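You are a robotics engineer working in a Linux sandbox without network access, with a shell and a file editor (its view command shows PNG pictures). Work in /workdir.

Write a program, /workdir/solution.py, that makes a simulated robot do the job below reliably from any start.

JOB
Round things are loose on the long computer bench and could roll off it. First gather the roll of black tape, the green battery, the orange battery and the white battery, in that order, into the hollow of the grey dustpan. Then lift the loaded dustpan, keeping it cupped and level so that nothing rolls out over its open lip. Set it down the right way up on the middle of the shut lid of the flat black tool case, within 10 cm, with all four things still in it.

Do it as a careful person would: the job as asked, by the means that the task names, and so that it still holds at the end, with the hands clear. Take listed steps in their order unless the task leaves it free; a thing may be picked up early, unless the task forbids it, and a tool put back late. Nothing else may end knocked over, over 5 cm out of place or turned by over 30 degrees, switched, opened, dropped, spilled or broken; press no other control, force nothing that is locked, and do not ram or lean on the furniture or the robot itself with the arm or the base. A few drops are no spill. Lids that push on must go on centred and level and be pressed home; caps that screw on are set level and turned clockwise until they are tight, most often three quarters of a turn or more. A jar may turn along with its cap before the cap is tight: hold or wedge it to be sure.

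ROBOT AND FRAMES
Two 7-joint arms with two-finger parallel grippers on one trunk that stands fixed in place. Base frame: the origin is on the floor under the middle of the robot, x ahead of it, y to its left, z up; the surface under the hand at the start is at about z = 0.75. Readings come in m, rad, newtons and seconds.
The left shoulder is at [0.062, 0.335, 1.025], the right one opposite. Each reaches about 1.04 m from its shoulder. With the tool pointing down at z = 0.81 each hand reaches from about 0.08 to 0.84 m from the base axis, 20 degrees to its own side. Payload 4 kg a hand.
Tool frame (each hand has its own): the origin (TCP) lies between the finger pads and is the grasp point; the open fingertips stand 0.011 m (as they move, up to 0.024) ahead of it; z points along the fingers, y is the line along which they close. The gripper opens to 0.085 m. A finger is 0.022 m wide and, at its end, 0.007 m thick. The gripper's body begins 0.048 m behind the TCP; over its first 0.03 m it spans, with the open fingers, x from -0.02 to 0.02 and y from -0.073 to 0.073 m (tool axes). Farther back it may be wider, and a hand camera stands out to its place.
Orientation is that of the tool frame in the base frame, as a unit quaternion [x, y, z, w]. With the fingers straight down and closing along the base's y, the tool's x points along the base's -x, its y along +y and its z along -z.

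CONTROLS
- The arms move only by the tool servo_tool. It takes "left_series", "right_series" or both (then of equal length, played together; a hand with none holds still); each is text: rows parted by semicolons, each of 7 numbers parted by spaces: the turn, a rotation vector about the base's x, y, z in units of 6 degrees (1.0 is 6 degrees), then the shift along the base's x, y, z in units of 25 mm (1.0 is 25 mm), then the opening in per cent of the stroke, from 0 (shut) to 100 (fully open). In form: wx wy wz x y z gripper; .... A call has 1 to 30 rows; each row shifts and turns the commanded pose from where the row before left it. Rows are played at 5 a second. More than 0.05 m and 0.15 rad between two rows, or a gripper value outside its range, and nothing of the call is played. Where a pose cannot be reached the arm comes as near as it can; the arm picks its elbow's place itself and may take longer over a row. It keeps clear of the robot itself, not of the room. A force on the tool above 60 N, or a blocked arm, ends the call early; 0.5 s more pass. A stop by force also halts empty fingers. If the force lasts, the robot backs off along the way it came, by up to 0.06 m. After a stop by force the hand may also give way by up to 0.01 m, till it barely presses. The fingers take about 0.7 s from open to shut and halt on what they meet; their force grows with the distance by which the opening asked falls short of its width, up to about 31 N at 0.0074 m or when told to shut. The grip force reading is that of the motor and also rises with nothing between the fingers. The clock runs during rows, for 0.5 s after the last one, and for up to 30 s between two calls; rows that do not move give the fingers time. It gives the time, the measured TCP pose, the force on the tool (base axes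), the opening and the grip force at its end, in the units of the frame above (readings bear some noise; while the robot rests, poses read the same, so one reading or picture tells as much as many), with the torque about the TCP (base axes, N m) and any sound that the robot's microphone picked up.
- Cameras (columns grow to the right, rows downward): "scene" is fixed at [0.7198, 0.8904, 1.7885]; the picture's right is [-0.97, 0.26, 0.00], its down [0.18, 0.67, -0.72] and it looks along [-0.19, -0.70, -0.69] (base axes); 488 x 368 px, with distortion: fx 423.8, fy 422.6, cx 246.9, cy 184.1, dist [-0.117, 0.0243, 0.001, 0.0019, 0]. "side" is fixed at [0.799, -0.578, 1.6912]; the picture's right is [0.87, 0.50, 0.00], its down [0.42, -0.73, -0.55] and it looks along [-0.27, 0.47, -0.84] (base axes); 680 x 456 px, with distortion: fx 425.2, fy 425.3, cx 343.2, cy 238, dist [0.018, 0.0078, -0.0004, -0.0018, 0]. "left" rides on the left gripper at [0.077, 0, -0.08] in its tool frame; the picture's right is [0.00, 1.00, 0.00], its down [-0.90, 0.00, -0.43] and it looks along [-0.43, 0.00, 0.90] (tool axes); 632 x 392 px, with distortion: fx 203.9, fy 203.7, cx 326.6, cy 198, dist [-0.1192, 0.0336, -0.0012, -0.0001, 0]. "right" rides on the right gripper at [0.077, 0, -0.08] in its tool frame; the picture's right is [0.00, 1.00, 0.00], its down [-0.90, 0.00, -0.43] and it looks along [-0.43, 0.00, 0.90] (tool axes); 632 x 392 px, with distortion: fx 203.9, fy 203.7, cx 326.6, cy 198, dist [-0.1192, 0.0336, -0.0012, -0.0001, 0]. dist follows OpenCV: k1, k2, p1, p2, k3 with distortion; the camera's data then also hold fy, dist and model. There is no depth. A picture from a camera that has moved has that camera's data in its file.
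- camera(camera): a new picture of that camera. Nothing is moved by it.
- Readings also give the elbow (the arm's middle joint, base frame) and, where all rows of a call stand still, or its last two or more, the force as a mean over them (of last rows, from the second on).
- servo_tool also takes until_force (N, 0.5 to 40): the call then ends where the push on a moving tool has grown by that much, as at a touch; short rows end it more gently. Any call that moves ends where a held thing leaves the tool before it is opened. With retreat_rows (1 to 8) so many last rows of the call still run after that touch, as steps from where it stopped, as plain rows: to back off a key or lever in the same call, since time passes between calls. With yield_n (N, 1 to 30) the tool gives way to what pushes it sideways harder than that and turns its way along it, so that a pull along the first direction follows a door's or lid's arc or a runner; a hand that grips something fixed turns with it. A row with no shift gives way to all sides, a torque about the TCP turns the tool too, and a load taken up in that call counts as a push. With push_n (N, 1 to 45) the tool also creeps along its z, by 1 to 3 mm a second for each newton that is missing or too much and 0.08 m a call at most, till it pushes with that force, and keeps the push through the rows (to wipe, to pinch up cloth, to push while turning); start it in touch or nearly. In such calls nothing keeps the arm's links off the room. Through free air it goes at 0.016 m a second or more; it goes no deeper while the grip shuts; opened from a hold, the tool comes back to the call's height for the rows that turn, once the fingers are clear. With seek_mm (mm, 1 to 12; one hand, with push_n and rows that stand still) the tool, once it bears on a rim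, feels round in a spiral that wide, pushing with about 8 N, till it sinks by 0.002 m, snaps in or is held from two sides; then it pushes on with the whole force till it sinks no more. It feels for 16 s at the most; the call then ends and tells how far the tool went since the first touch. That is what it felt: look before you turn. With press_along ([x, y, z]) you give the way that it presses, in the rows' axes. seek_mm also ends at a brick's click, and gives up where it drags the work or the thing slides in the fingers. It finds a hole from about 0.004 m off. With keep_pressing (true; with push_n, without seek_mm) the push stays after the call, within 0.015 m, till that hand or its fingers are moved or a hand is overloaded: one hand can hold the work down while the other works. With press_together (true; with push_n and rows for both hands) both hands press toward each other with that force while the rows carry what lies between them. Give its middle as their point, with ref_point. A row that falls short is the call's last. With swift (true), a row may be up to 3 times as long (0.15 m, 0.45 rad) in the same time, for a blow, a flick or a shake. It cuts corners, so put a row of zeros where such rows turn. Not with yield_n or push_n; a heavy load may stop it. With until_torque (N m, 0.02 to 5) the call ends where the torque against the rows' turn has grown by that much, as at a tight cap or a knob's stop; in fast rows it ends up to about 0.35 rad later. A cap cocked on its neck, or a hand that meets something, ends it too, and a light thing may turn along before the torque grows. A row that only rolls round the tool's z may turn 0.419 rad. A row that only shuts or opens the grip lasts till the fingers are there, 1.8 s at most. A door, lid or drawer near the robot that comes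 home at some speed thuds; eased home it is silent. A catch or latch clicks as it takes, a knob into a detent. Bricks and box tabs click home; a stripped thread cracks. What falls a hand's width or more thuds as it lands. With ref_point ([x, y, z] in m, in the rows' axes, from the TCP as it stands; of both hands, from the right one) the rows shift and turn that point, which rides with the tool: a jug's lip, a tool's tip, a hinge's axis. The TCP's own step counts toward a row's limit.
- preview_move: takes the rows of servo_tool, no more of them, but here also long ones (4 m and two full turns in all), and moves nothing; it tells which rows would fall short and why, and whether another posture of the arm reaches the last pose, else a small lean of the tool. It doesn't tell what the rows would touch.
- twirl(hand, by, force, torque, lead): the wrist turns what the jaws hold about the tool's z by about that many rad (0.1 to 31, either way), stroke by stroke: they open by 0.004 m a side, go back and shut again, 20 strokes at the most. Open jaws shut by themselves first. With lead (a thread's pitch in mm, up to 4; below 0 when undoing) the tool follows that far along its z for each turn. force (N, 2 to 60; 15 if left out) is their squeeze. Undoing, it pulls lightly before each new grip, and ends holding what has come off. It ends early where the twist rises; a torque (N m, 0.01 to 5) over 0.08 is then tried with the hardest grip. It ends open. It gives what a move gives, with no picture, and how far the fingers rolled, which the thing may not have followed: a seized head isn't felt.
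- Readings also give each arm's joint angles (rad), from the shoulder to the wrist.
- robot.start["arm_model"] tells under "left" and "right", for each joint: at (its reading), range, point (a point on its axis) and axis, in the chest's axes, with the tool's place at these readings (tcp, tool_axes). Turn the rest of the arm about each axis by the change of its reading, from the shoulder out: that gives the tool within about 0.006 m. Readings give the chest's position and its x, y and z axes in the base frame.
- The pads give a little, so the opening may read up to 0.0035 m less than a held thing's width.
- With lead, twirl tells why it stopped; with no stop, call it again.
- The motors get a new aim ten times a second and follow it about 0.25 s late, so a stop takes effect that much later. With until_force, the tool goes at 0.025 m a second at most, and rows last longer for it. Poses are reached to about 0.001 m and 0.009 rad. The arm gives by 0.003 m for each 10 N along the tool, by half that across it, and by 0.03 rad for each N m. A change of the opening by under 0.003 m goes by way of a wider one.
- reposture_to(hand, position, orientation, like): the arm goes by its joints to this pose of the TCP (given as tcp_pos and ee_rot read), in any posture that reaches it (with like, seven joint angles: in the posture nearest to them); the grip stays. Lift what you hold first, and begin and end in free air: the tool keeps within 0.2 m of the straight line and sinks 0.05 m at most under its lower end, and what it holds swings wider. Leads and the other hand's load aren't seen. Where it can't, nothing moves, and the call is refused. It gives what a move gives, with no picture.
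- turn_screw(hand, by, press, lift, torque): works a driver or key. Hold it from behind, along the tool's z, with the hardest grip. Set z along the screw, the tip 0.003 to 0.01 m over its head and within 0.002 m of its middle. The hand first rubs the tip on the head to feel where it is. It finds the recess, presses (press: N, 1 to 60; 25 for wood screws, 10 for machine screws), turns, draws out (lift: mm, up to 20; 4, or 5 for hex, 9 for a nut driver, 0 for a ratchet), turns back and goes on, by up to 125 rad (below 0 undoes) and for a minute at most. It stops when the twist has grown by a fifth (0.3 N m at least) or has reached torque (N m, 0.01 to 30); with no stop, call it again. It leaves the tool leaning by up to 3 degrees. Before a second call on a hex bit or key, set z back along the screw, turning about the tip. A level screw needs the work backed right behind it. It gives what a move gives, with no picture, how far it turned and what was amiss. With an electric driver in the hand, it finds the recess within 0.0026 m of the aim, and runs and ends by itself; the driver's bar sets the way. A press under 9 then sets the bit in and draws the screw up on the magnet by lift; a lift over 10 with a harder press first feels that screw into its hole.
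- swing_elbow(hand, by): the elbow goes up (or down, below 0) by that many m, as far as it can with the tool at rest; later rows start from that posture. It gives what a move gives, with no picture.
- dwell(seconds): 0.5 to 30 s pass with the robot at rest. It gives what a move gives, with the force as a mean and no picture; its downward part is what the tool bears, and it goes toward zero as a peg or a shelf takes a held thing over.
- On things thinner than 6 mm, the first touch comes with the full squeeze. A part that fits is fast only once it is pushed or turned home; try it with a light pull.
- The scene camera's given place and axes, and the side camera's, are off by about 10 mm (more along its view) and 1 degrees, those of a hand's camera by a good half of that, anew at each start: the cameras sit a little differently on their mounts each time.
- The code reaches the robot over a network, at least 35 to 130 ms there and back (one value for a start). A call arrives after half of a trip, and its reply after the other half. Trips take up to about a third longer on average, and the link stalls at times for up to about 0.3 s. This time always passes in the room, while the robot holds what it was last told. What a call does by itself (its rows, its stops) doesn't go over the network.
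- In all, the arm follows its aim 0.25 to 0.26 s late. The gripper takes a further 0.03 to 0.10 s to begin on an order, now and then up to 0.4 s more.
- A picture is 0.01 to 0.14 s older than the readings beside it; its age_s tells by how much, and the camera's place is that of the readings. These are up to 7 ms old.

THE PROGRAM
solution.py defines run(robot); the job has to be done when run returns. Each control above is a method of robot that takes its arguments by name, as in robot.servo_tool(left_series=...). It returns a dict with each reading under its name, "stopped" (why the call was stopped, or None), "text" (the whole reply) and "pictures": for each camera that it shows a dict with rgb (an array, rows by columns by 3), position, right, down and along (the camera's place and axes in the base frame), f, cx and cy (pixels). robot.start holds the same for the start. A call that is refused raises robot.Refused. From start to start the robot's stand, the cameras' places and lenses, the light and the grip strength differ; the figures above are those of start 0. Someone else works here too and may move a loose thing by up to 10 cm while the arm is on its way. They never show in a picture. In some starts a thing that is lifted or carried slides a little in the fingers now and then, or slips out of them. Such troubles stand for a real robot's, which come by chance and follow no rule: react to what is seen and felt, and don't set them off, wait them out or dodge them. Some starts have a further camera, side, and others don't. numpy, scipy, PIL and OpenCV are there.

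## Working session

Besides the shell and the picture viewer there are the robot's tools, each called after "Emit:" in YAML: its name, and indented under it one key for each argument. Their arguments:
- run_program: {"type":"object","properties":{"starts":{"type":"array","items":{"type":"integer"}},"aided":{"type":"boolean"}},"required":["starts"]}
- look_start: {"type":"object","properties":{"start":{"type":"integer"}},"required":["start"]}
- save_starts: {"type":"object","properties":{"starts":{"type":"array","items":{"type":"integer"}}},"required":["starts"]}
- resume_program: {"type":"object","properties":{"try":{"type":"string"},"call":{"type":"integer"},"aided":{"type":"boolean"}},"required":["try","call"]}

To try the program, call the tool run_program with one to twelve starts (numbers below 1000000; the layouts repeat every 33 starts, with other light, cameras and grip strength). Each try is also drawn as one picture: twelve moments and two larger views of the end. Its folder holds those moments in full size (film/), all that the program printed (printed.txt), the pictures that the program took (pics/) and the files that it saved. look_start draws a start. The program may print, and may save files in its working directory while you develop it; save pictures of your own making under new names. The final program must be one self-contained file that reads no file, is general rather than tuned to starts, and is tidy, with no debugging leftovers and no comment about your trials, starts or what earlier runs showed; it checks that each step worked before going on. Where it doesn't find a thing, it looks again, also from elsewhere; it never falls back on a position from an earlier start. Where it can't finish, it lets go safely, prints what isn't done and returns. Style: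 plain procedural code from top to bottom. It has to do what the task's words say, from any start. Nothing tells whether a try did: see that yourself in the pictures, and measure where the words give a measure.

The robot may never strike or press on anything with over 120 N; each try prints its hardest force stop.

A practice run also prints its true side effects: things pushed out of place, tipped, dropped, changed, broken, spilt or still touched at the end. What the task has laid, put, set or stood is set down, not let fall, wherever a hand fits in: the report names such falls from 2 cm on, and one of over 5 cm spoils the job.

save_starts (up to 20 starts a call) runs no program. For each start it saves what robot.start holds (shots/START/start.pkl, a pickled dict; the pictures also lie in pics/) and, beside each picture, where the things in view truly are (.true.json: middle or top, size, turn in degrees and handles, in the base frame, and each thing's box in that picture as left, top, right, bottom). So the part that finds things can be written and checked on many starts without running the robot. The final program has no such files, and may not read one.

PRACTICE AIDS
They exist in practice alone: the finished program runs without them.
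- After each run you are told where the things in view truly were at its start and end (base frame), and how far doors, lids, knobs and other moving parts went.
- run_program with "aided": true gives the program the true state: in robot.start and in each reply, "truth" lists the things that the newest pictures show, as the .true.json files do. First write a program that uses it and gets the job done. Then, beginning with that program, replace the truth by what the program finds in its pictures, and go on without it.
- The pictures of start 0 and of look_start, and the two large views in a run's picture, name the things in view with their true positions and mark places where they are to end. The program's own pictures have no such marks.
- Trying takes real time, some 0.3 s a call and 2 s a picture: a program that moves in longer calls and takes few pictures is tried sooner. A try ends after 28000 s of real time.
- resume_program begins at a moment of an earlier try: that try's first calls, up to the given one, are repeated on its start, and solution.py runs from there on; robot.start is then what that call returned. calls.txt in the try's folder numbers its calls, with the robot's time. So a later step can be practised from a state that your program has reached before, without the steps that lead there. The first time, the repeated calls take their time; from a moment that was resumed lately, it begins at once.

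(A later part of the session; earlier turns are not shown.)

View /workdir/start0/pics/000_side.png

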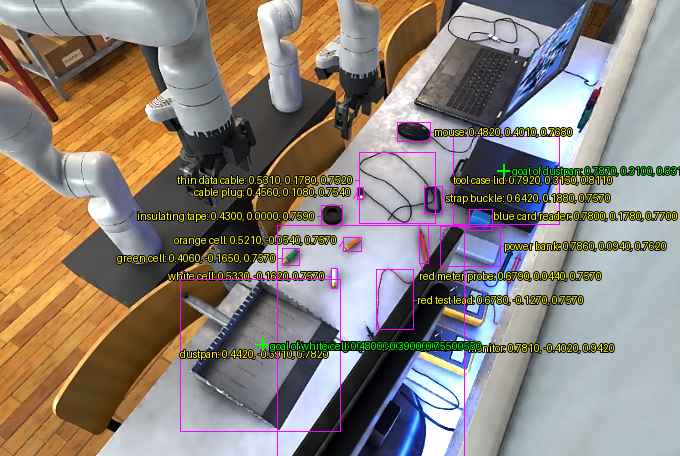

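```bash
cd /workdir && cat runs/005_start9/log.txt | cut -c1-200 | head -220; cat dev/t6.py; cat dev/mont.py
```

```text
1 l raise_elbow [  0.45    0.134   1.08  180.     -0.      0.115] True e [  -0.4    0.6    0.3 -360.    -0.1    0. ] F [-0.7, -0.7, 0.8] M [0.0, -0.02, -0.01] w 0.0854  
4 l survey [   0.54    0.33    1.07 -160.      0.      0.  ] True e [0.2 0.2 0.5 0.1 0.1 0.3] F [-0.7, 0.4, 0.1] M [0.04, -0.01, -0.03] w 0.0854  
PIC 0 left survey<survey<do_job<run<run<<modu pan [0.442, -0.391, 0.782] 0.0 tilt 0 [0.75, 0.814]
7 l survey [   0.55    0.36    1.   -110.      0.      0.  ] True e [ 0.  -0.8 -0.4  0.  -0.1 -0.5] F [0.2, 0.2, -0.2] M [-0.02, -0.03, 0.03] w 0.0854  
PIC 1 left survey<survey<do_job<run<run<<modu pan [0.442, -0.391, 0.782] 0.0 tilt 0 [0.75, 0.814]
10 l survey [  0.52   0.36   1.06 -55.     8.     0.  ] True e [-0.3 -0.1  0.7 -0.2 -0.2  0.6] F [0.7, 0.5, -0.3] M [0.02, 0.02, 0.01] w 0.0854  
PIC 2 left survey<survey<do_job<run<run<<modu pan [0.442, -0.391, 0.782] 0.0 tilt 0 [0.75, 0.814]
13 l survey [ 0.55  0.33  1.06  0.   12.    0.  ] True e [-0.4 -0.3 -0.2  0.   0.1 -0.3] F [-0.2, -0.4, -0.2] M [-0.02, 0.0, 0.02] w 0.0854  
PIC 3 left survey<survey<do_job<run<run<<modu pan [0.442, -0.391, 0.782] 0.0 tilt 0 [0.75, 0.814]
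14 r raise_elbow [  0.377  -0.264   1.122 180.     -0.      0.   ] True e [0. 0. 0. 0. 0. 0.] F [-0.2, 0.4, -0.3] M [0.0, -0.02, -0.02] w 0.085  
21 r survey [  0.46  -0.2    1.05 160.     0.     0.  ] True e [ 0.2  0.1  0.  -0.   0.2  0.2] F [0.0, 0.7, -0.5] M [0.01, -0.01, -0.02] w 0.085  
PIC 4 right survey<survey<do_job<run<run<<modu pan [0.442, -0.391, 0.782] 0.0 tilt 0 [0.75, 0.814]
24 r survey [  0.46  -0.2    0.98 110.     0.     0.  ] True e [-0.1  0.3 -0.1  0.4  0.   0.2] F [0.3, 0.5, -0.3] M [0.05, 0.0, 0.02] w 0.085  
PIC 5 right survey<survey<do_job<run<run<<modu pan [0.442, -0.391, 0.782] 0.0 tilt 0 [0.75, 0.814]
27 r survey [ 0.45 -0.2   1.03 55.    8.    0.  ] True e [ 0.1  0.2  0.5 -0.2 -0.2 -0.2] F [-0.3, 0.2, -1.0] M [-0.02, 0.0, 0.02] w 0.085  
PIC 6 right survey<survey<do_job<run<run<<modu pan [0.442, -0.391, 0.782] 0.0 tilt 0 [0.75, 0.814]
30 r survey [ 0.47 -0.2   1.04  0.    8.    0.  ] True e [ 0.1  0.1 -0.6  0.1  0.4 -0. ] F [0.1, 0.0, 0.6] M [-0.01, 0.02, 0.01] w 0.085  
PIC 7 right survey<survey<do_job<run<run<<modu pan [0.442, -0.391, 0.782] 0.0 tilt 0 [0.75, 0.814]
mounts {'left': array([ 0.01,  0.06,  0.17,  4.96, -5.38, -5.63]), 'right': array([-0.59,  0.37,  0.08,  6.07, -7.9 , -3.  ])} edge 0.33350000000000013 [0.257, 0.286, 0.358, 1.511, -0.131, 1.154, 0.11
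32 l overview [0.45 0.45 1.1  0.   0.   0.  ] True e [-0.1  0.3  0.2  0.   0.2 -0.2] F [-0.2, -0.1, -0.5] M [-0.02, 0.01, -0.02] w 0.0854  
33 r overview [ 0.47 -0.2   1.04  0.    8.    0.  ] True e [ 0.1 -0.1 -0.6  0.1 -0.1 -0.2] F [0.4, 0.0, -0.8] M [0.01, -0.02, -0.01] w 0.085  
PIC 8 right overview<do_job<run<run<<module> pan [0.442, -0.391, 0.782] 0.0 tilt 0 [0.75, 0.814]
  outline pan [ 0.398 -0.39   0.95 ] 0.72 e [2.2 0.7 1. ]
  things black 0.76 [ 0.432 -0.002  2.35 ] e[ 2. -2.] | green 0.71 [  0.407  -0.166 258.   ] e[ 1. -1.] | orang 0.78 [  0.523  -0.054 252.   ] e[2. 0.] | white 0.82 [  0.533  -0.163 300.   ] e[ 0. -1.
44 r pick_up [ 0.432 -0.002  0.86   0.     0.     0.   ] True e [ 0.4  1.4  0.1 -0.3  0.1  0.1] F [1.4, -1.1, -0.5] M [0.05, 0.03, 0.02] w 0.085  
PIC 9 right pick_up<fetch<do_job<run<run<<modu pan [0.442, -0.391, 0.782] 0.0 tilt 0 [0.75, 0.814]
  things black 0.82 [ 0.432 -0.001 -5.4  ] e[ 2. -1.] | green 0.00 | orang 0.08 | white 0.03 |
46 r pick_up [ 0.432 -0.001  0.823  0.     0.     0.   ] True e [ 0.1 -1.2  0.5  0.3 -0.1  0. ] F [0.5, 0.6, -0.7] M [0.0, 0.0, 0.0] w 0.085  
49 r pick_up [ 0.432 -0.001  0.773  0.     0.     0.   ] True e [-1.1  0.4 -0.1 -0.2 -0.1 -0. ] F [0.1, 0.1, 0.7] M [-0.02, 0.0, -0.01] w 0.085  
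  fingers 0 0.056 41.0 [0.5, 0.8, -0.5] 
52 r put_in_pan [ 0.431 -0.002  0.813 -0.229  0.     0.   ] True e [ 0.4  0.6  0.5  0.  -0.1 -0. ] F [-0.2, -0.7, -0.7] M [-0.01, -0.01, 0.01] w 0.056  
56 r put_in_pan [ 0.545 -0.218  0.813 -0.229  0.     0.   ] True e [-0.5  0.2 -0.2  0.  -0.1 -0. ] F [-0.3, -0.1, -0.3] M [0.02, 0.02, -0.02] w 0.056  
56 r put_in_pan [ 0.545 -0.218  0.813  0.95   0.     0.   ] True e [-0.5  0.3  0.7 -0.1  0.3  0.2] F [0.0, 0.0, 0.7] M [0.01, -0.01, -0.05] w 0.056  
59 r put_in_pan [ 0.538 -0.403  0.813  0.95   0.     0.   ] True e [ 1.1 -0.6 -1.3 -0.1 -0.1  0. ] F [-0.6, -0.1, 0.3] M [0.02, -0.01, -0.03] w 0.056  
61 r put_in_pan [ 0.458 -0.404  0.813  0.95   0.     0.   ] True e [-0.6  0.3  0.8  0.4 -0.1  0. ] F [0.7, 0.7, 0.0] M [0.02, -0.01, 0.04] w 0.056  
PIC 10 right put_in_pan<fetch<do_job<run<run<<m pan [0.442, -0.391, 0.782] 0.0 tilt 0 [0.75, 0.814]
  outline pan [ 0.397 -0.392  0.4  ] 0.51 e [ 0.5 -0.7  0.4]
62 r put_in_pan [ 0.457 -0.406  0.813  0.4    0.     0.   ] True e [-0.2  0.1 -0.8 -0.1 -0.1  0. ] F [-0.6, 0.1, -0.2] M [-0.01, -0.04, 0.01] w 0.056  
65 r put_in_pan [ 0.457 -0.406  0.77   0.4    0.     0.   ] False e [-0.4  0.6  6.4 -0.1 -0.   0. ] F [0.0, -0.6, 0.0] M [-0.01, -0.03, 0.02] w 0.0555 STOP stopped in row 8 (right hand): the force on 
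  fingers 0.067 0.0667 0.0 [0.0, 0.0, 0.2] 
67 r let_go [ 0.456 -0.406  0.856  0.344 -0.115  0.   ] True e [ 0.3  0.3 -0.1  0.   0.3 -0. ] F [-0.8, 0.1, 0.0] M [0.0, 0.02, -0.02] w 0.0667  
70 r overview [ 0.47 -0.2   1.04  0.    8.    0.  ] True e [-0.2 -0.6 -1.1 -0.1  0.  -0.1] F [-0.9, -0.2, -0.7] M [0.01, -0.01, -0.02] w 0.0667  
PIC 11 right overview<do_job<run<run<<module> pan [0.442, -0.391, 0.782] 0.0 tilt 0 [0.75, 0.814]
  outline pan [ 0.398 -0.39   0.8  ] 0.72 e [2.2 0.7 0.8]
  things black 0.58 [ 0.457 -0.406 -5.1  ] e[ 1. -0.] | green 0.71 [  0.407  -0.166 258.   ] e[ 1. -1.] | orang 0.78 [  0.523  -0.054 252.   ] e[2. 0.] | white 0.83 [  0.533  -0.163 300.   ] e[ 0. -1.
82 r pick_up [ 0.407 -0.166  0.86  78.     0.     0.   ] True e [ 0.4  0.1  0.5 -0.   0.1 -0.1] F [0.2, 1.1, 0.0] M [-0.01, 0.0, 0.0] w 0.0421  
PIC 12 right pick_up<fetch<do_job<run<run<<modu pan [0.442, -0.391, 0.782] 0.0 tilt 0 [0.75, 0.814]
  things black 0.00 | green 0.73 [  0.408  -0.167 258.   ] e[ 2. -2.] | orang 0.05 | white 0.26 |
84 r pick_up [ 0.408 -0.167  0.826 78.     0.     0.   ] True e [ 0.2  0.4  0.2 -0.  -0.1  0.1] F [-0.7, 0.4, -0.4] M [-0.02, -0.02, 0.02] w 0.0421  
87 r pick_up [ 0.408 -0.167  0.776 78.     0.     0.   ] True e [-0.7 -0.2  0.3 -0.  -0.1  0.1] F [0.0, -0.2, -0.2] M [0.0, -0.03, -0.02] w 0.0421  
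  fingers 0 0.0142 41.1 [0.1, -0.6, -0.5] 
89 r put_in_pan [ 0.407 -0.167  0.816 77.982  0.     0.   ] True e [-0.2  0.1 -0.4  0.  -0.1  0.1] F [-0.5, 0.7, -0.4] M [0.02, 0.04, -0.01] w 0.0142  
92 r put_in_pan [ 0.546 -0.218  0.816 77.982  0.     0.   ] True e [ 0.8 -0.2 -0.3  0.   0.2 -0.1] F [-0.8, -0.5, -0.4] M [-0.01, 0.0, 0.03] w 0.0142  
96 r put_in_pan [ 0.546 -0.218  0.816  0.8    0.     0.   ] True e [-0.4 -0.1 -0.   0.3 -0.1  0.2] F [-0.6, 0.0, -0.1] M [0.05, 0.02, 0.01] w 0.0142  
100 r put_in_pan [ 0.539 -0.463  0.816  0.8    0.     0.   ] True e [ 0.9  0.   0.1 -0.1  0.1 -0.2] F [-0.3, -0.4, -0.3] M [-0.01, -0.01, 0.01] w 0.0142  
101 r put_in_pan [ 0.459 -0.464  0.816  0.8    0.     0.   ] True e [-0.9 -1.2 -0.2 -0.1 -0.3  0. ] F [-0.8, 0.0, -0.2] M [0.0, 0.04, -0.01] w 0.0142  
PIC 13 right put_in_pan<fetch<do_job<run<run<<m pan [0.442, -0.391, 0.782] 0.0 tilt 0 [0.75, 0.814]
  outline pan [ 0.396 -0.393  0.35 ] 0.37 e [ 0.3 -1.8  0.4]
102 r put_in_pan [ 0.457 -0.467  0.816  0.35   0.     0.   ] True e [ 0.5  0.3  0.7 -0.   0.1  0.2] F [0.1, -0.2, -0.4] M [0.02, -0.03, -0.03] w 0.0142  
105 r put_in_pan [ 0.457 -0.467  0.773  0.35   0.     0.   ] False e [-0.6  0.6  7.3 -0.1  0.3 -0.3] F [-0.9, 0.5, 1.0] M [0.02, -0.03, -0.05] w 0.0142 STOP stopped in row 9 (right hand): the force on
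  fingers 0.025 0.0256 0.1 [-0.5, -0.3, 0.8] 
108 r let_go [ 0.456 -0.467  0.86   0.23   0.343 -0.344] True e [ 0.5 -0.2 -0.8  0.   0.   0. ] F [0.6, -0.3, -0.3] M [0.02, -0.02, -0.04] w 0.0256  
111 r overview [ 0.47 -0.2   1.04  0.    8.    0.  ] True e [-0.1 -0.5  0.4  0.  -0.4 -0.1] F [-0.1, -0.8, -0.2] M [-0.01, 0.0, 0.04] w 0.0256  
PIC 14 right overview<do_job<run<run<<module> pan [0.442, -0.391, 0.782] 0.0 tilt 0 [0.75, 0.814]
  outline pan [ 0.398 -0.39   0.75 ] 0.73 e [2.2 0.7 0.7]
  things black 0.57 [ 0.457 -0.406 -1.25 ] e[ 1. -0.] | green 0.80 [  0.458  -0.466 180.   ] e[ 0. -0.] | orang 0.79 [  0.523  -0.054 252.   ] e[2. 0.] | white 0.81 [  0.533  -0.163 300.   ] e[ 0. -1.
122 r pick_up [ 0.523 -0.054  0.86  72.     0.     0.   ] True e [-0.9  0.5  0.3  0.2  0.4  0.3] F [0.2, -0.5, 0.1] M [0.01, -0.01, -0.01] w 0.0424  
PIC 15 right pick_up<fetch<do_job<run<run<<modu pan [0.442, -0.391, 0.782] 0.0 tilt 0 [0.75, 0.814]
  things black 0.00 | green 0.00 | orang 0.76 [  0.523  -0.056 252.   ] e[ 2. -2.] | white 0.00 |
124 r pick_up [ 0.523 -0.056  0.826 72.     0.     0.   ] True e [ 1.   0.6 -0.7  0.   0.2  0. ] F [0.1, -0.6, 0.4] M [-0.04, 0.02, 0.03] w 0.0424  
127 r pick_up [ 0.523 -0.056  0.776 72.     0.     0.   ] True e [-0.5 -0.5 -0.4 -0.1 -0.1 -0.2] F [-0.1, 0.2, 0.5] M [0.01, 0.02, 0.01] w 0.0424  
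  fingers 0 0.014 40.5 [-0.4, -1.2, 0.2] 
129 r put_in_pan [ 0.522 -0.057  0.816 71.861  0.     0.   ] True e [ 0.5 -0.2 -0.4  0.  -0.1 -0.2] F [0.6, -0.1, -0.6] M [-0.01, -0.03, 0.04] w 0.014  
132 r put_in_pan [ 0.546 -0.218  0.816 71.861  0.     0.   ] True e [-0.2  0.5  1.2  0.2 -0.   0. ] F [0.2, 0.2, 0.1] M [-0.03, -0.02, -0.01] w 0.0138  
136 r put_in_pan [ 0.546 -0.218  0.816  0.75   0.     0.   ] True e [-0.5 -0.1 -0.5 -0.1  0.1  0.3] F [-0.2, 0.3, 0.5] M [0.03, 0.02, 0.0] w 0.0138  
138 r put_in_pan [ 0.537 -0.313  0.816  0.75   0.     0.   ] True e [ 0.2 -0.1 -1.  -0.1 -0.2 -0.3] F [-0.2, -0.3, -1.3] M [0.04, -0.01, 0.01] w 0.0138  
140 r put_in_pan [ 0.457 -0.315  0.816  0.75   0.     0.   ] True e [-0.3  0.3  0.4  0.1 -0.1  0.2] F [-0.8, -0.5, -0.7] M [-0.01, -0.01, -0.03] w 0.0138  
PIC 16 right put_in_pan<fetch<do_job<run<run<<m pan [0.442, -0.391, 0.782] 0.0 tilt 0 [0.75, 0.814]
  outline pan None 0.32 e 
141 r put_in_pan [ 0.457 -0.315  0.816  0.75   0.     0.   ] True e [-0.3 -0.2  0.5 -0.1  0.1 -0.2] F [0.1, -1.0, -0.1] M [0.0, -0.04, 0.02] w 0.0138  
143 r put_in_pan [ 0.457 -0.315  0.773  0.75   0.     0.   ] False e [ 0.8 -0.3  7.  -0.1  0.   0.2] F [0.6, -0.7, 1.5] M [-0.04, -0.01, 0.04] w 0.0138 STOP stopped in row 8 (right hand): the force on
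  fingers 0.025 0.0244 0.1 [0.4, -0.2, 0.0] 
145 r let_go [ 0.458 -0.315  0.86   0.688  0.001  0.229] True e [-0.5  0.2  1.1 -0.   0.1 -0. ] F [0.0, 0.4, 0.1] M [0.04, 0.01, 0.0] w 0.0244  
148 r overview [ 0.47 -0.2   1.04  0.    8.    0.  ] True e [ 0.1  0.8 -1.3 -0.  -0.1  0. ] F [-0.1, -0.5, 0.3] M [-0.03, -0.02, -0.02] w 0.0244  
PIC 17 right overview<do_job<run<run<<module> pan [0.442, -0.391, 0.782] 0.0 tilt 0 [0.75, 0.814]
  outline pan [ 0.398 -0.39   0.6  ] 0.74 e [2.2 1.  0.6]
  things black 0.56 [ 0.458 -0.406 -5.9  ] e[ 2. -0.] | green 0.79 [  0.458  -0.466 180.   ] e[ 0. -0.] | orang 0.75 [  0.461  -0.315 180.   ] e[ 1. -1.] | white 0.80 [  0.533  -0.163 300.   ] e[ 0. -
160 r pick_up [  0.533  -0.163   0.86  120.      0.      0.   ] True e [ 0.2 -1.   0.  -0.   0.1  0.2] F [-0.2, 0.6, 0.2] M [-0.03, 0.03, -0.03] w 0.0422  
PIC 18 right pick_up<fetch<do_job<run<run<<modu pan [0.442, -0.391, 0.782] 0.0 tilt 0 [0.75, 0.814]
  things black 0.00 | green 0.00 | orang 0.01 | white 0.78 [  0.535  -0.164 300.   ] e[ 2. -2.] |
163 r pick_up [  0.535  -0.164   0.826 120.      0.      0.   ] True e [ 0.4 -0.2 -0.1 -0.   0.1 -0.1] F [-0.1, -0.3, -0.3] M [0.0, -0.01, 0.06] w 0.0422  
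166 r pick_up [  0.535  -0.164   0.776 120.      0.      0.   ] True e [-0.2  0.5  0.1 -0.   0.1 -0.1] F [-0.4, 0.8, -0.2] M [-0.04, 0.0, -0.03] w 0.0422  
  fingers 0 0.0137 40.8 [0.2, 0.1, -0.9] 
168 r put_in_pan [  0.535  -0.164   0.816 119.999   0.      0.   ] True e [-0.4 -0.2 -0.1  0.   0.1 -0.1] F [-0.4, -0.5, 0.0] M [-0.01, 0.02, 0.02] w 0.0137  
169 r put_in_pan [  0.546  -0.218   0.816 119.999   0.      0.   ] True e [ 0.1 -1.1 -0.2 -0.  -0.5 -0.1] F [0.6, 0.1, 0.3] M [0.0, -0.02, 0.01] w 0.0137  
175 r put_in_pan [ 0.546 -0.218  0.816  0.6    0.     0.   ] True e [ 0.8  1.4 -0.2  0.3  0.3  0.5] F [-0.2, 0.4, -0.7] M [0.02, -0.01, 0.0] w 0.0137  
178 r put_in_pan [ 0.538 -0.349  0.816  0.6    0.     0.   ] True e [-0.6 -0.1  0.3 -0.1  0.1 -0.2] F [0.6, 0.7, 0.3] M [0.0, 0.02, 0.01] w 0.0137  
179 r put_in_pan [ 0.458 -0.349  0.816  0.6    0.     0.   ] True e [-0.1 -0.  -0.7 -0.1 -0.5  0.1] F [0.5, 0.9, -0.5] M [0.0, 0.01, 0.04] w 0.0137  
PIC 19 right put_in_pan<fetch<do_job<run<run<<m pan [0.442, -0.391, 0.782] 0.0 tilt 0 [0.75, 0.814]
  outline pan [ 0.396 -0.391  0.6  ] 0.45 e [0.3 0.3 0.6]
180 r put_in_pan [ 0.456 -0.35   0.816  0.6    0.     0.   ] True e [ 0.2 -0.   0.1 -0.1  0.1 -0.2] F [0.2, 0.0, -0.4] M [-0.01, 0.04, 0.01] w 0.0137  
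183 r put_in_pan [ 0.456 -0.35   0.773  0.6    0.     0.   ] False e [-0.1  0.1  6.1 -0.3  0.2 -0.2] F [-0.3, 0.0, 0.5] M [-0.02, -0.05, 0.01] w 0.0137 STOP stopped in row 9 (right hand): the force on
  fingers 0.025 0.0241 0.0 [0.2, -0.2, -0.3] 
185 r let_go [ 0.456 -0.35   0.859  0.458  0.001  0.229] True e [ 0.  -0.5 -0.5  0.   0.   0. ] F [0.0, -0.9, -0.6] M [0.02, -0.04, 0.0] w 0.0241  
187 r overview [ 0.47 -0.2   1.04  0.    8.    0.  ] True e [-0.3  1.3  1.   0.3  0.1 -0.5] F [-0.3, 0.2, -0.6] M [0.03, 0.01, 0.02] w 0.0241  
PIC 20 right overview<do_job<run<run<<module> pan [0.442, -0.391, 0.782] 0.0 tilt 0 [0.75, 0.814]
  outline pan [ 0.398 -0.39   0.95 ] 0.72 e [2.2 1.  1. ]
  things black 0.50 [ 0.458 -0.406 -6.9  ] e[ 2. -0.] | green 0.81 [  0.458  -0.466 186.   ] e[ 0. -0.] | orang 0.78 [  0.461  -0.315 186.   ] e[ 1. -1.] | white 0.93 [  0.458  -0.352 180.   ] e[-1. -
197 r grip_pan [ 0.376 -0.39   0.93   0.95   4.     0.   ] True e [-0.3 -1.5 -0.9 -0.   0.   0.3] F [-0.8, -0.6, -0.2] M [0.0, -0.02, 0.01] w 0.0505  
PIC 21 right grip_pan<hand_over<do_job<run<run< pan [0.442, -0.391, 0.782] 0.0 tilt 0 [0.75, 0.814]
  outline pan [ 0.398 -0.392  0.65 ] 0.81 e [ 1.9 -0.9  0.6]
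198 r grip_pan [ 0.375 -0.392  0.865  0.65   4.     0.   ] True e [ 0.  -0.1 -0.7  0.3 -0.1  0.2] F [0.3, 0.2, 0.4] M [0.02, 0.03, 0.02] w 0.0505  
PIC 22 right grip_pan<hand_over<do_job<run<run< pan [0.442, -0.391, 0.782] 0.0 tilt 0 [0.75, 0.814]
  outline pan [ 0.397 -0.392  1.1  ] 0.55 e [ 1.3 -1.5  1.1]
199 r grip_pan [ 0.371 -0.393  0.845  1.1    4.     0.   ] True e [ 0.3  0.6  0.9 -0.2  0.1 -0.1] F [0.2, -1.0, 0.2] M [0.01, 0.05, 0.0] w 0.0505  
202 r grip_pan [ 0.375 -0.393  0.79   1.1    4.     0.   ] True e [ 0.7  0.1 -0.5 -0.2  0.1 -0.1] F [0.0, 0.3, -0.9] M [-0.01, 0.0, 0.01] w 0.0505  
203 r grip_pan [ 0.385 -0.393  0.79   1.1    4.     0.   ] True e [-0.4 -0.8  0.4  0.3 -0.1  0.2] F [-1.5, -0.5, 0.8] M [-0.01, 0.09, -0.02] w 0.0505  
  fingers 0 0.0217 40.5 [-0.6, -0.3, 0.0] 
PIC 23 right grip_pan<hand_over<do_job<run<run< pan [0.443, -0.392, 0.782] 1.0 tilt 0 [0.75, 0.814]
206 r carry_pan [ 0.383 -0.393  0.825  1.1    6.899  0.   ] True e [-1.2 -0.1 -0.3  0.2 -0.8  0.2] F [-0.2, 0.2, -3.7] M [-0.04, 0.29, 0.0] w 0.0217  
PIC 24 right track_hold<track_hold<carry_pan<li pan [0.44, -0.392, 0.818] 1.0 tilt 2 [0.779, 0.857]
  hold [ 0.6 -0.2 -1.1] 0.94 tilt 3.2
208 r carry_pan [ 0.432 -0.372  0.825  0.     5.839  0.   ] True e [ 0.3  0.3 -0.3  0.2  0.8 -0. ] F [-0.5, -0.6, -3.6] M [0.0, 0.28, 0.03] w 0.0217  
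PIC 25 right track_hold<track_hold<carry_pan<li pan [0.49, -0.372, 0.818] 0.0 tilt 3 [0.778, 0.859]
  hold [ 0.7  0.2 -1.5] 0.94 tilt 4.2
210 r carry_pan [ 0.432 -0.276  0.825  0.     5.419  0.   ] True e [-0.1  0.   0.8 -0.2 -0.  -0.1] F [-0.2, -0.2, -3.3] M [-0.03, 0.31, 0.02] w 0.0217  
PIC 26 right track_hold<track_hold<carry_pan<ha pan [0.49, -0.276, 0.818] 0.0 tilt 2 [0.782, 0.855]
  hold [ 1.4 -1.9 -4.1] 0.67 tilt 5.5
212 r carry_pan [ 0.432 -0.276  0.823  0.     2.839  0.   ] True e [ 0.5  0.2 -0.1 -0.2  0.1 -0.1] F [0.1, 1.3, -3.3] M [-0.01, 0.29, 0.02] w 0.0217  
PIC 27 right track_hold<track_hold<carry_pan<ha pan [0.491, -0.276, 0.813] 0.0 tilt 1 [0.779, 0.848]
  hold [ 2.2 -0.7 -5.4] 0.63 tilt 4.4
214 r carry_pan [ 0.433 -0.18   0.824  0.     1.539  0.   ] True e [-1.1  0.2 -0.6  0.1  0.1 -0. ] F [0.6, -1.0, -3.8] M [-0.03, 0.34, -0.02] w 0.0217  
PIC 28 right track_hold<track_hold<carry_pan<ha pan [0.49, -0.18, 0.813] 0.0 tilt 2 [0.774, 0.851]
  hold [ 0.7 -4.2 -6.5] 0.45 tilt 4.2
217 r carry_pan [ 0.385 -0.18   0.821  0.     0.359  0.   ] True e [ 0.1 -0.2 -0.2  0.  -0.4  0. ] F [0.7, 0.0, -4.4] M [-0.02, 0.28, -0.04] w 0.0217  
PIC 29 right track_hold<track_hold<carry_pan<ha pan [0.442, -0.18, 0.808] 0.0 tilt 4 [0.765, 0.851]
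  hold [  7.5   5.  -14.7] 0.44 tilt 10.8
219 r carry_pan [ 0.391 -0.18   0.83   0.    -7.821  0.   ] True e [ 0.9 -0.1  1.6  0.   1.1  0. ] F [-1.4, -0.1, -1.4] M [0.09, -0.24, 0.14] w 0.0217  
PIC 30 right track_hold<track_hold<carry_pan<ha pan [0.448, -0.18, 0.812] 0.0 tilt 10 [0.75, 0.875]
  hold [ 2.  -5.6 -5.2] 0.44 tilt -5.5
220 r carry_pan [ 0.386 -0.18   0.819  0.     1.719  0.   ] True e [-0.8  0.2 -0.4 -0.1 -1.   0.3] F [-0.1, -0.2, -3.0] M [0.01, 0.3, -0.01] w 0.0217  
PIC 31 right track_hold<track_hold<carry_pan<ha pan [0.443, -0.18, 0.808] 0.0 tilt 3 [0.767, 0.848]
  hold [ 2.6 -2.4 -7.4] 0.46 tilt 4.1
222 r carry_pan [ 0.387 -0.18   0.823  0.    -0.461  0.   ] True e [ 1.2 -0.4 -1.  -0.1  0.2 -0.2] F [-0.8, 0.4, -3.2] M [-0.02, 0.31, 0.0] w 0.0217  
PIC 32 right track_hold<track_hold<carry_pan<ha pan [0.445, -0.181, 0.809] 0.0 tilt 4 [0.765, 0.853]
  hold [ 2.2 -3.9 -6.2] 0.44 tilt 2.1
223 r carry_pan [ 0.388 -0.18   0.802  0.    -2.301  0.   ] True e [ 0.4 -0.5  0.2  0.2  0.8 -0.1] F [0.7, -0.3, -0.5] M [-0.04, -0.49, -0.03] w 0.0217  
PIC 33 right track_hold<track_hold<carry_pan<se pan [0.446, -0.18, 0.79] 0.0 tilt 3 [0.75, 0.831]
  hold [  5.8   3.6 -15.1] 0.44 tilt 9.8
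225 r carry_pan [  0.392  -0.18    0.809   0.    -11.241   0.   ] True e [-0.4  0.4  0.6  0.  -0.1  0. ] F [-0.1, 0.3, 1.0] M [0.0, -0.54, -0.03] w 0.0217  
PIC 34 right track_hold<track_hold<carry_pan<se pan [0.447, -0.18, 0.796] 0.0 tilt 5 [0.75, 0.842]
  hold [  2.6  -2.1 -16.4] 0.43 tilt 1.1
226 r carry_pan [  0.389  -0.18    0.804   0.    -12.501   0.   ] True e [-0.1  0.1  0.1  0.   0.6  0.1] F [1.6, 0.0, 0.3] M [-0.12, -0.64, 0.06] w 0.0217  
PIC 35 right track_hold<track_hold<carry_pan<se pan [0.445, -0.18, 0.791] 0.0 tilt 3 [0.75, 0.833]
  hold [  2.2  -1.5 -18.7] 0.42 tilt 2.8
227 r carry_pan [  0.388  -0.18    0.804   0.    -14.781   0.   ] True e [ 0.1 -0.1  0.   0.1 -0.3 -0.1] F [0.0, -0.1, 1.1] M [0.07, -0.64, 0.02] w 0.0217  
PIC 36 right track_hold<track_hold<carry_pan<se pan [0.445, -0.18, 0.792] 0.0 tilt 3 [0.75, 0.833]
  hold [  1.6  -1.4 -21.1] 0.42 tilt 2.2
230 r set_pan_down [  0.388  -0.18    0.774   0.    -17.241   0.   ] False e [ 0.4  0.  17.4  0.   1.4  0. ] F [0.6, -0.1, 6.2] M [-0.07, 0.0, 0.0] w 0.0217 STOP stopped in row 6 (right hand): the for
  fingers 0.05 0.0502 0.2 [-1.0, 0.3, 1.2] 
232 r release_pan [  0.404  -0.179   0.87   -0.018 -17.492  -0.119] True e [-0.1 -0.7  0.1  0.   0.1  0. ] F [0.3, -0.3, -0.9] M [0.04, -0.02, 0.0] w 0.0502  
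234 r overview [ 0.47 -0.2   1.04  0.    8.    0.  ] True e [ 0.5 -0.2  0.3 -0.   0.   0.1] F [0.1, -0.5, 0.7] M [-0.01, 0.01, 0.04] w 0.0502  
PIC 37 right overview<do_job<run<run<<module> pan [0.446, -0.18, 0.782] 0.0 tilt 0 [0.75, 0.814]
  outline pan [ 0.403 -0.18   0.15 ] 0.82 e [ 2.6 -0.3  0.2]
  things black 0.58 [ 0.462 -0.195 -5.3  ] e[ 1. -0.] | green 0.83 [  0.463  -0.246 180.   ] e[-0. -1.] | orang 0.72 [  0.467  -0.096 180.   ] e[ 1. -1.] | white 0.84 [  0.464  -0.13  180.   ] e[ 0. -
246 r find_case [ 0.42 -0.66  1.08  0.    0.    0.  ] True e [-0.8  0.1 -1.7  0.  -0.   0. ] F [-0.4, 0.0, -0.3] M [0.02, -0.05, -0.03] w 0.0502  
248 l find_case [ 0.62  0.35  1.07  0.   20.    0.  ] True e [-0.1 -0.2 -0.5 -0.1 -0.2  0.1] F [0.5, -0.2, -0.4] M [-0.01, -0.01, 0.03] w 0.0854  
PIC 38 left find_case<deliver<do_job<run<run<< pan [0.446, -0.18, 0.782] 0.0 tilt 0 [0.75, 0.814]
  outline case [0.793 0.312 2.85 ] 0.59 e [ 0.8 -3.4 -0.1]
253 l grip_pan [ 0.375 -0.14   0.93   0.15  20.     0.   ] True e [ 0.3 -0.4  1.   0.   0.2 -0.3] F [1.2, -0.3, -0.3] M [0.01, 0.0, -0.01] w 0.0502  
PIC 39 left grip_pan<deliver<do_job<run<run<<m pan [0.446, -0.18, 0.782] 0.0 tilt 0 [0.75, 0.814]
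  outline pan [ 0.404 -0.18  -0.15 ] 0.8 e [ 3.5  0.  -0.2]
254 l grip_pan [ 0.376 -0.18   0.865 -0.15  20.     0.   ] True e [ 0.2  0.6 -0.6  0.4  0.   0.1] F [0.1, -1.4, -0.6] M [0.0, 0.01, 0.0] w 0.0502  
PIC 40 left grip_pan<deliver<do_job<run<run<<m pan [0.446, -0.18, 0.782] 0.0 tilt 0 [0.75, 0.814]
  outline pan [ 0.404 -0.181 -0.   ] 0.79 e [ 4.1 -0.6 -0. ]
255 l grip_pan [ 0.373 -0.181  0.845 -0.    20.     0.   ] True e [ 0.  -0.4 -0.3 -0.2  0.   0. ] F [0.5, -0.1, 0.4] M [0.01, 0.01, 0.01] w 0.0502  
258 l grip_pan [ 0.377 -0.181  0.79  -0.    20.     0.   ] True e [-0.3 -0.2 -0.1 -0.2  0.   0. ] F [-0.3, 0.6, 0.2] M [0.0, 0.0, -0.01] w 0.0502  
259 l grip_pan [ 0.387 -0.181  0.79  -0.    20.     0.   ] True e [-0.9  0.3 -0.3  0.2  0.   0.1] F [-1.3, 0.5, 1.1] M [0.01, 0.0, -0.02] w 0.0502  
  fingers 0 0.0216 40.1 [-0.5, -0.4, -0.3] 
PIC 41 left grip_pan<deliver<do_job<run<run<<m pan [0.45, -0.18, 0.782] 0.0 tilt 0 [0.75, 0.814]
262 l carry_pan [ 0.385 -0.181  0.824 -0.    23.036  0.   ] True e [ 0.2  0.2  0.3  0.  -0.4 -0.2] F [-0.9, 0.3, -3.6] M [-0.01, 0.34, -0.05] w 0.0216  
PIC 42 left track_hold<track_hold<carry_pan<li pan [0.449, -0.18, 0.819] 0.0 tilt 3 [0.779, 0.859]
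  hold [-0.   0.1 -0.2] 0.96 tilt 2.8
264 l carry_pan [ 0.426 -0.161  0.824  0.    22.796  0.   ] True e [-0.3  0.1 -0.2 -0.1  0.2  0.1] F [0.4, 0.3, -4.9] M [-0.02, 0.34, 0.0] w 0.0216  
PIC 43 left track_hold<track_hold<carry_pan<li pan [0.49, -0.16, 0.819] 0.0 tilt 3 [0.778, 0.86]
  hold [-0.1 -0.   0.3] 0.95 tilt 2.6
266 l carry_pan [ 0.426 -0.093  0.824  0.    23.316  0.   ] True e [-1.2  0.4 -0.2  0.1  0.1  0.1] F [-0.4, -0.2, -3.7] M [-0.03, 0.31, 0.03] w 0.0216  
PIC 44 left track_hold<track_hold<carry_pan<de pan [0.489, -0.093, 0.819] 0.0 tilt 3 [0.777, 0.862]
  hold [-0.1 -0.2  0.6] 0.93 tilt 2.8
268 l carry_pan [ 0.426 -0.026  0.824  0.    23.616  0.   ] True e [ 0.7 -0.8 -0.   0.1 -0.1 -0.1] F [-0.2, 0.2, -3.6] M [0.0, 0.36, -0.01] w 0.0216  
PIC 45 left track_hold<track_hold<carry_pan<de pan [0.49, -0.027, 0.819] 0.0 tilt 4 [0.777, 0.862]
  hold [ 0.5  0.4 -1.2] 0.9 tilt 4.7
269 l carry_pan [ 0.426 -0.026  0.824  0.    21.796  0.   ] True e [ 0.2  1.   0.2 -0.4  0.1  0.1] F [-1.1, -0.2, -4.4] M [-0.07, 0.32, 0.01] w 0.0216  
PIC 46 left track_hold<track_hold<carry_pan<de pan [0.491, -0.025, 0.819] 0.0 tilt 2 [0.781, 0.856]
  hold [ 0.5  0.3 -1.2] 0.91 tilt 3.0
271 l carry_pan [ 0.426  0.042  0.824  0.    21.856  0.   ] True e [-0.2 -0.1  0.6 -0.   0.2  0.1] F [-0.2, -0.2, -3.9] M [-0.01, 0.36, -0.03] w 0.0216  
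PIC 47 left track_hold<track_hold<carry_pan<de pan [0.49, 0.041, 0.818] 0.0 tilt 2 [0.781, 0.856]
  hold [ 0.7  0.5 -1.6] 0.84 tilt 3.6
276 r case_seen_from_right [ 0.54  -0.138  1.12   0.    22.    35.   ] True e [ 0.6  0.3  0.1  0.2 -0.1 -0.1] F [0.7, 0.2, 0.1] M [-0.02, 0.02, -0.03] w 0.0502  
PIC 48 right case_seen_from_right<deliver<do_jo pan [0.49, 0.041, 0.818] 0.0 tilt 2 [0.78, 0.856]
  outline case [0.792 0.308 3.   ] 0.45 e [-0.1 -7.1  0. ]
278 l carry_pan [ 0.427  0.042  0.902  0.    21.396  0.   ] True e [ 0.5 -0.5 -0.1  0.   0.2 -0.2] F [0.0, -0.7, -3.8] M [-0.02, 0.36, -0.02] w 0.0216  
PIC 49 left track_hold<track_hold<carry_pan<de pan [0.491, 0.041, 0.896] 0.0 tilt 1 [0.859, 0.932]
  hold [ 0.8  1.1 -2.9] 0.76 tilt 4.4
281 l carry_pan [ 0.487  0.109  0.903  0.    20.176  0.   ] True e [ 0.2  0.7  0.6  0.2 -0.3 -0. ] F [0.6, 0.1, -3.8] M [-0.03, 0.39, 0.0] w 0.0216  
PIC 50 left track_hold<track_hold<carry_pan<de pan [0.55, 0.11, 0.895] 0.0 tilt 0 [0.863, 0.928]
  hold [ 0.8  1.1 -2.9] 0.39 tilt 2.7
283 l carry_pan [ 0.546  0.177  0.903  0.    20.176  0.   ] True e [-0.2 -0.3 -0.5  0.2 -0.3 -0. ] F [-0.2, 0.3, -3.3] M [-0.02, 0.35, -0.01] w 0.0216  
PIC 51 left track_hold<track_hold<carry_pan<de pan [0.61, 0.177, 0.894] 0.0 tilt 0 [0.861, 0.926]
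  hold [ 0.8  1.1 -2.9] 0.35 tilt 2.7
286 l carry_pan [ 0.606  0.244  0.903  0.    20.176  0.   ] True e [-0.1 -0.   0.5 -0.1 -0.   0. ] F [0.0, -0.4, -3.8] M [-0.02, 0.32, -0.02] w 0.0216  
PIC 52 left track_hold<track_hold<carry_pan<de pan [0.67, 0.244, 0.895] 0.0 tilt 0 [0.863, 0.927]
  hold [ 0.8  1.1 -2.9] 0.35 tilt 3.0
288 l carry_pan [ 0.666  0.312  0.903  0.    20.176  0.   ] True e [ 0.3  0.3 -0.1 -0.1 -0.   0.1] F [-0.1, -0.3, -4.2] M [0.0, 0.36, -0.01] w 0.0216  
PIC 53 left track_hold<track_hold<carry_pan<de pan [0.73, 0.312, 0.891] 0.0 tilt 4 [0.848, 0.933]
  hold [ 0.8  1.1 -2.9] 0.3 tilt 3.0
290 l carry_pan [ 0.668  0.312  0.884  0.    17.176  0.   ] True e [ 1.3 -0.7  2.8 -0.2  1.8  0. ] F [1.2, 0.1, 0.0] M [0.04, -0.55, -0.07] w 0.0216  
PIC 54 left track_hold<track_hold<carry_pan<se pan [0.733, 0.311, 0.873] 0.0 tilt 4 [0.828, 0.918]
  hold [ 0.8  1.1 -2.9] 0.29 tilt 1.8
292 l set_pan_down [ 0.668  0.312  0.854  0.    17.176  0.   ] False e [-0.8  0.3 14.5 -0.2  0.5 -0.1] F [0.2, -0.9, -0.9] M [0.2, -0.22, 0.02] w 0.0216 STOP stopped in row 7 (left hand): the force on
# "true" mounts from the pan outline with true pan poses
import sys,pickle,time; sys.path.insert(0,'dev')
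from p1 import *
from scipy.optimize import minimize
np.set_printoptions(precision=2,suppress=True,linewidth=200)
O=pan_outline()
def tpan(l):
    for t in l['truth'] or []:
        if t['name']=='dustpan' and 'centre' in t: return t
def sc(v,grey,pose,floor,off):
    u, vv, top, nu, nv, w = O.T[..., None]; a,b=heading(pose[2])
    P=pose[:2]+a*u+b*vv; N=a*nu+b*nv; facing=((v['position'][:2]-P)*N).sum(-1,keepdims=True)*w>0
    H=floor+np.where(facing,0,top)
    i,s=sample(v,grey,np.c_[P-N*off,H][None]); o,_=sample(v,grey,np.c_[P+N*off,H][None])
    return (np.tanh((o-i)/0.4)*s).sum()/max(s.sum(),0.7*len(O))
def true_mount(L,hand,m0):
    V=[];seenpose=set()
    for l in L:
        t=tpan(l)
        if l['cam']!=hand or t is None or t['tilt'] or not l['tag'].startswith(('survey','overview','put_in','grip_pan','inspect')): continue
        key=tuple(np.round(l['pic']['position'],2))
        if key in seenpose or l['state'][hand+'_grip_width']<0.023 and l['tag'].startswith('grip'): continue
        seenpose.add(key)
        v=make_view(l['pic'],np.zeros(6)); V.append((v,cv2.GaussianBlur(v['log'][...,:2].mean(2),(0,0),0.7),np.r_[t['centre'][:2]-heading(t['yaw'])[0]*0.046,t['yaw']],t['foot_top_z'][0]))
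    S=np.array([0.005]*3+[0.003]*3)
    def f(x,off):
        m=x*S; R=Rotation.from_rotvec(m[:3]).as_matrix()
        return -np.mean([sc({**v,'position':v['position']+v['axes']@m[3:],'axes':v['axes']@R},g,p,fl,off) for v,g,p,fl in V])
    x=m0/S
    for off in (0.003,0.0015,0.0015):
        x=minimize(f,x,args=(off,),method='Nelder-Mead',options=dict(initial_simplex=np.vstack([x,x+np.eye(6)*0.6]),xatol=0.02,fatol=1e-4)).x
    return x*S,-f(m0/S,0.0015),-f(x,0.0015),len(V)
def fmt(m): return np.r_[np.degrees(m[:3]),m[3:]*1e3]
if __name__=='__main__':
    R={}
    for run in sys.argv[1:]:
        L=pickle.load(open(f'runs/{run}/log.pkl','rb'))
        for hand in ('left','right'):
            m0=[l['mount'] for l in L if l['cam']==hand and l['mount'] is not None]
            if not m0: continue
            m,a,b,n=true_mount(L,hand,m0[0]); R[run,hand]=m
            print(run,hand,n,'cal',fmt(m0[0]),'true',fmt(m),'diff',fmt(m0[0]-m),round(a,2),round(b,2),flush=True)
    pickle.dump(R,open('dev/true_mounts.pkl','wb'))
import sys,pickle,cv2,numpy as np
def mont(ims,cols,out,size=None):
    if size is None: size=(ims[0].shape[1],ims[0].shape[0])
    ims=[cv2.resize(i,size) for i in ims]
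    while len(ims)%cols: ims.append(np.zeros_like(ims[0]))
    cv2.imwrite(out,np.vstack([np.hstack(ims[i:i+cols]) for i in range(0,len(ims),cols)]))
if __name__=='__main__':
    L=pickle.load(open(sys.argv[1]+'/log.pkl','rb')); ims=[]
    for i,l in enumerate(L):
        im=l['pic']['rgb'][:,:,::-1].copy(); cv2.putText(im,f"{i} {l['cam']} {l['tag']}",(5,20),0,0.6,(0,255,0),2); ims.append(im)
        for t in l.get('truth') or []:
            if t['name']=='dustpan' and 'centre' in t: print(i,l['tag'],t['centre'],t['tilt'],t['yaw'],t['foot_top_z'],t['handles'])
    if len(sys.argv)>2: ims=[ims[int(a)] for a in sys.argv[2:]]
    mont(ims,3,'/workdir/dev/a.png',(632,392))
```

```bash
cd /workdir && python3 dev/mont.py runs/005_start9 23 27 29 41 49 53 | sed -n '24p;28p;30p;42p;50p;54p'
```

```text
23 grip_pan<hand_over<do_job<run<run< [0.443, -0.392, 0.782] 0 1.0 [0.75, 0.814] [[0.324, -0.395, 0.799]]
27 track_hold<track_hold<carry_pan<ha [0.491, -0.276, 0.813] 1 0.0 [0.779, 0.848] [[0.373, -0.276, 0.832]]
29 track_hold<track_hold<carry_pan<ha [0.442, -0.18, 0.808] 4 0.0 [0.765, 0.851] [[0.325, -0.18, 0.833]]
41 grip_pan<deliver<do_job<run<run<<m [0.45, -0.18, 0.782] 0 0.0 [0.75, 0.814] [[0.332, -0.181, 0.799]]
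49 track_hold<track_hold<carry_pan<de [0.491, 0.041, 0.896] 1 0.0 [0.859, 0.932] [[0.372, 0.041, 0.91]]
53 track_hold<track_hold<carry_pan<de [0.73, 0.312, 0.891] 4 0.0 [0.848, 0.933] [[0.613, 0.312, 0.915]]
```

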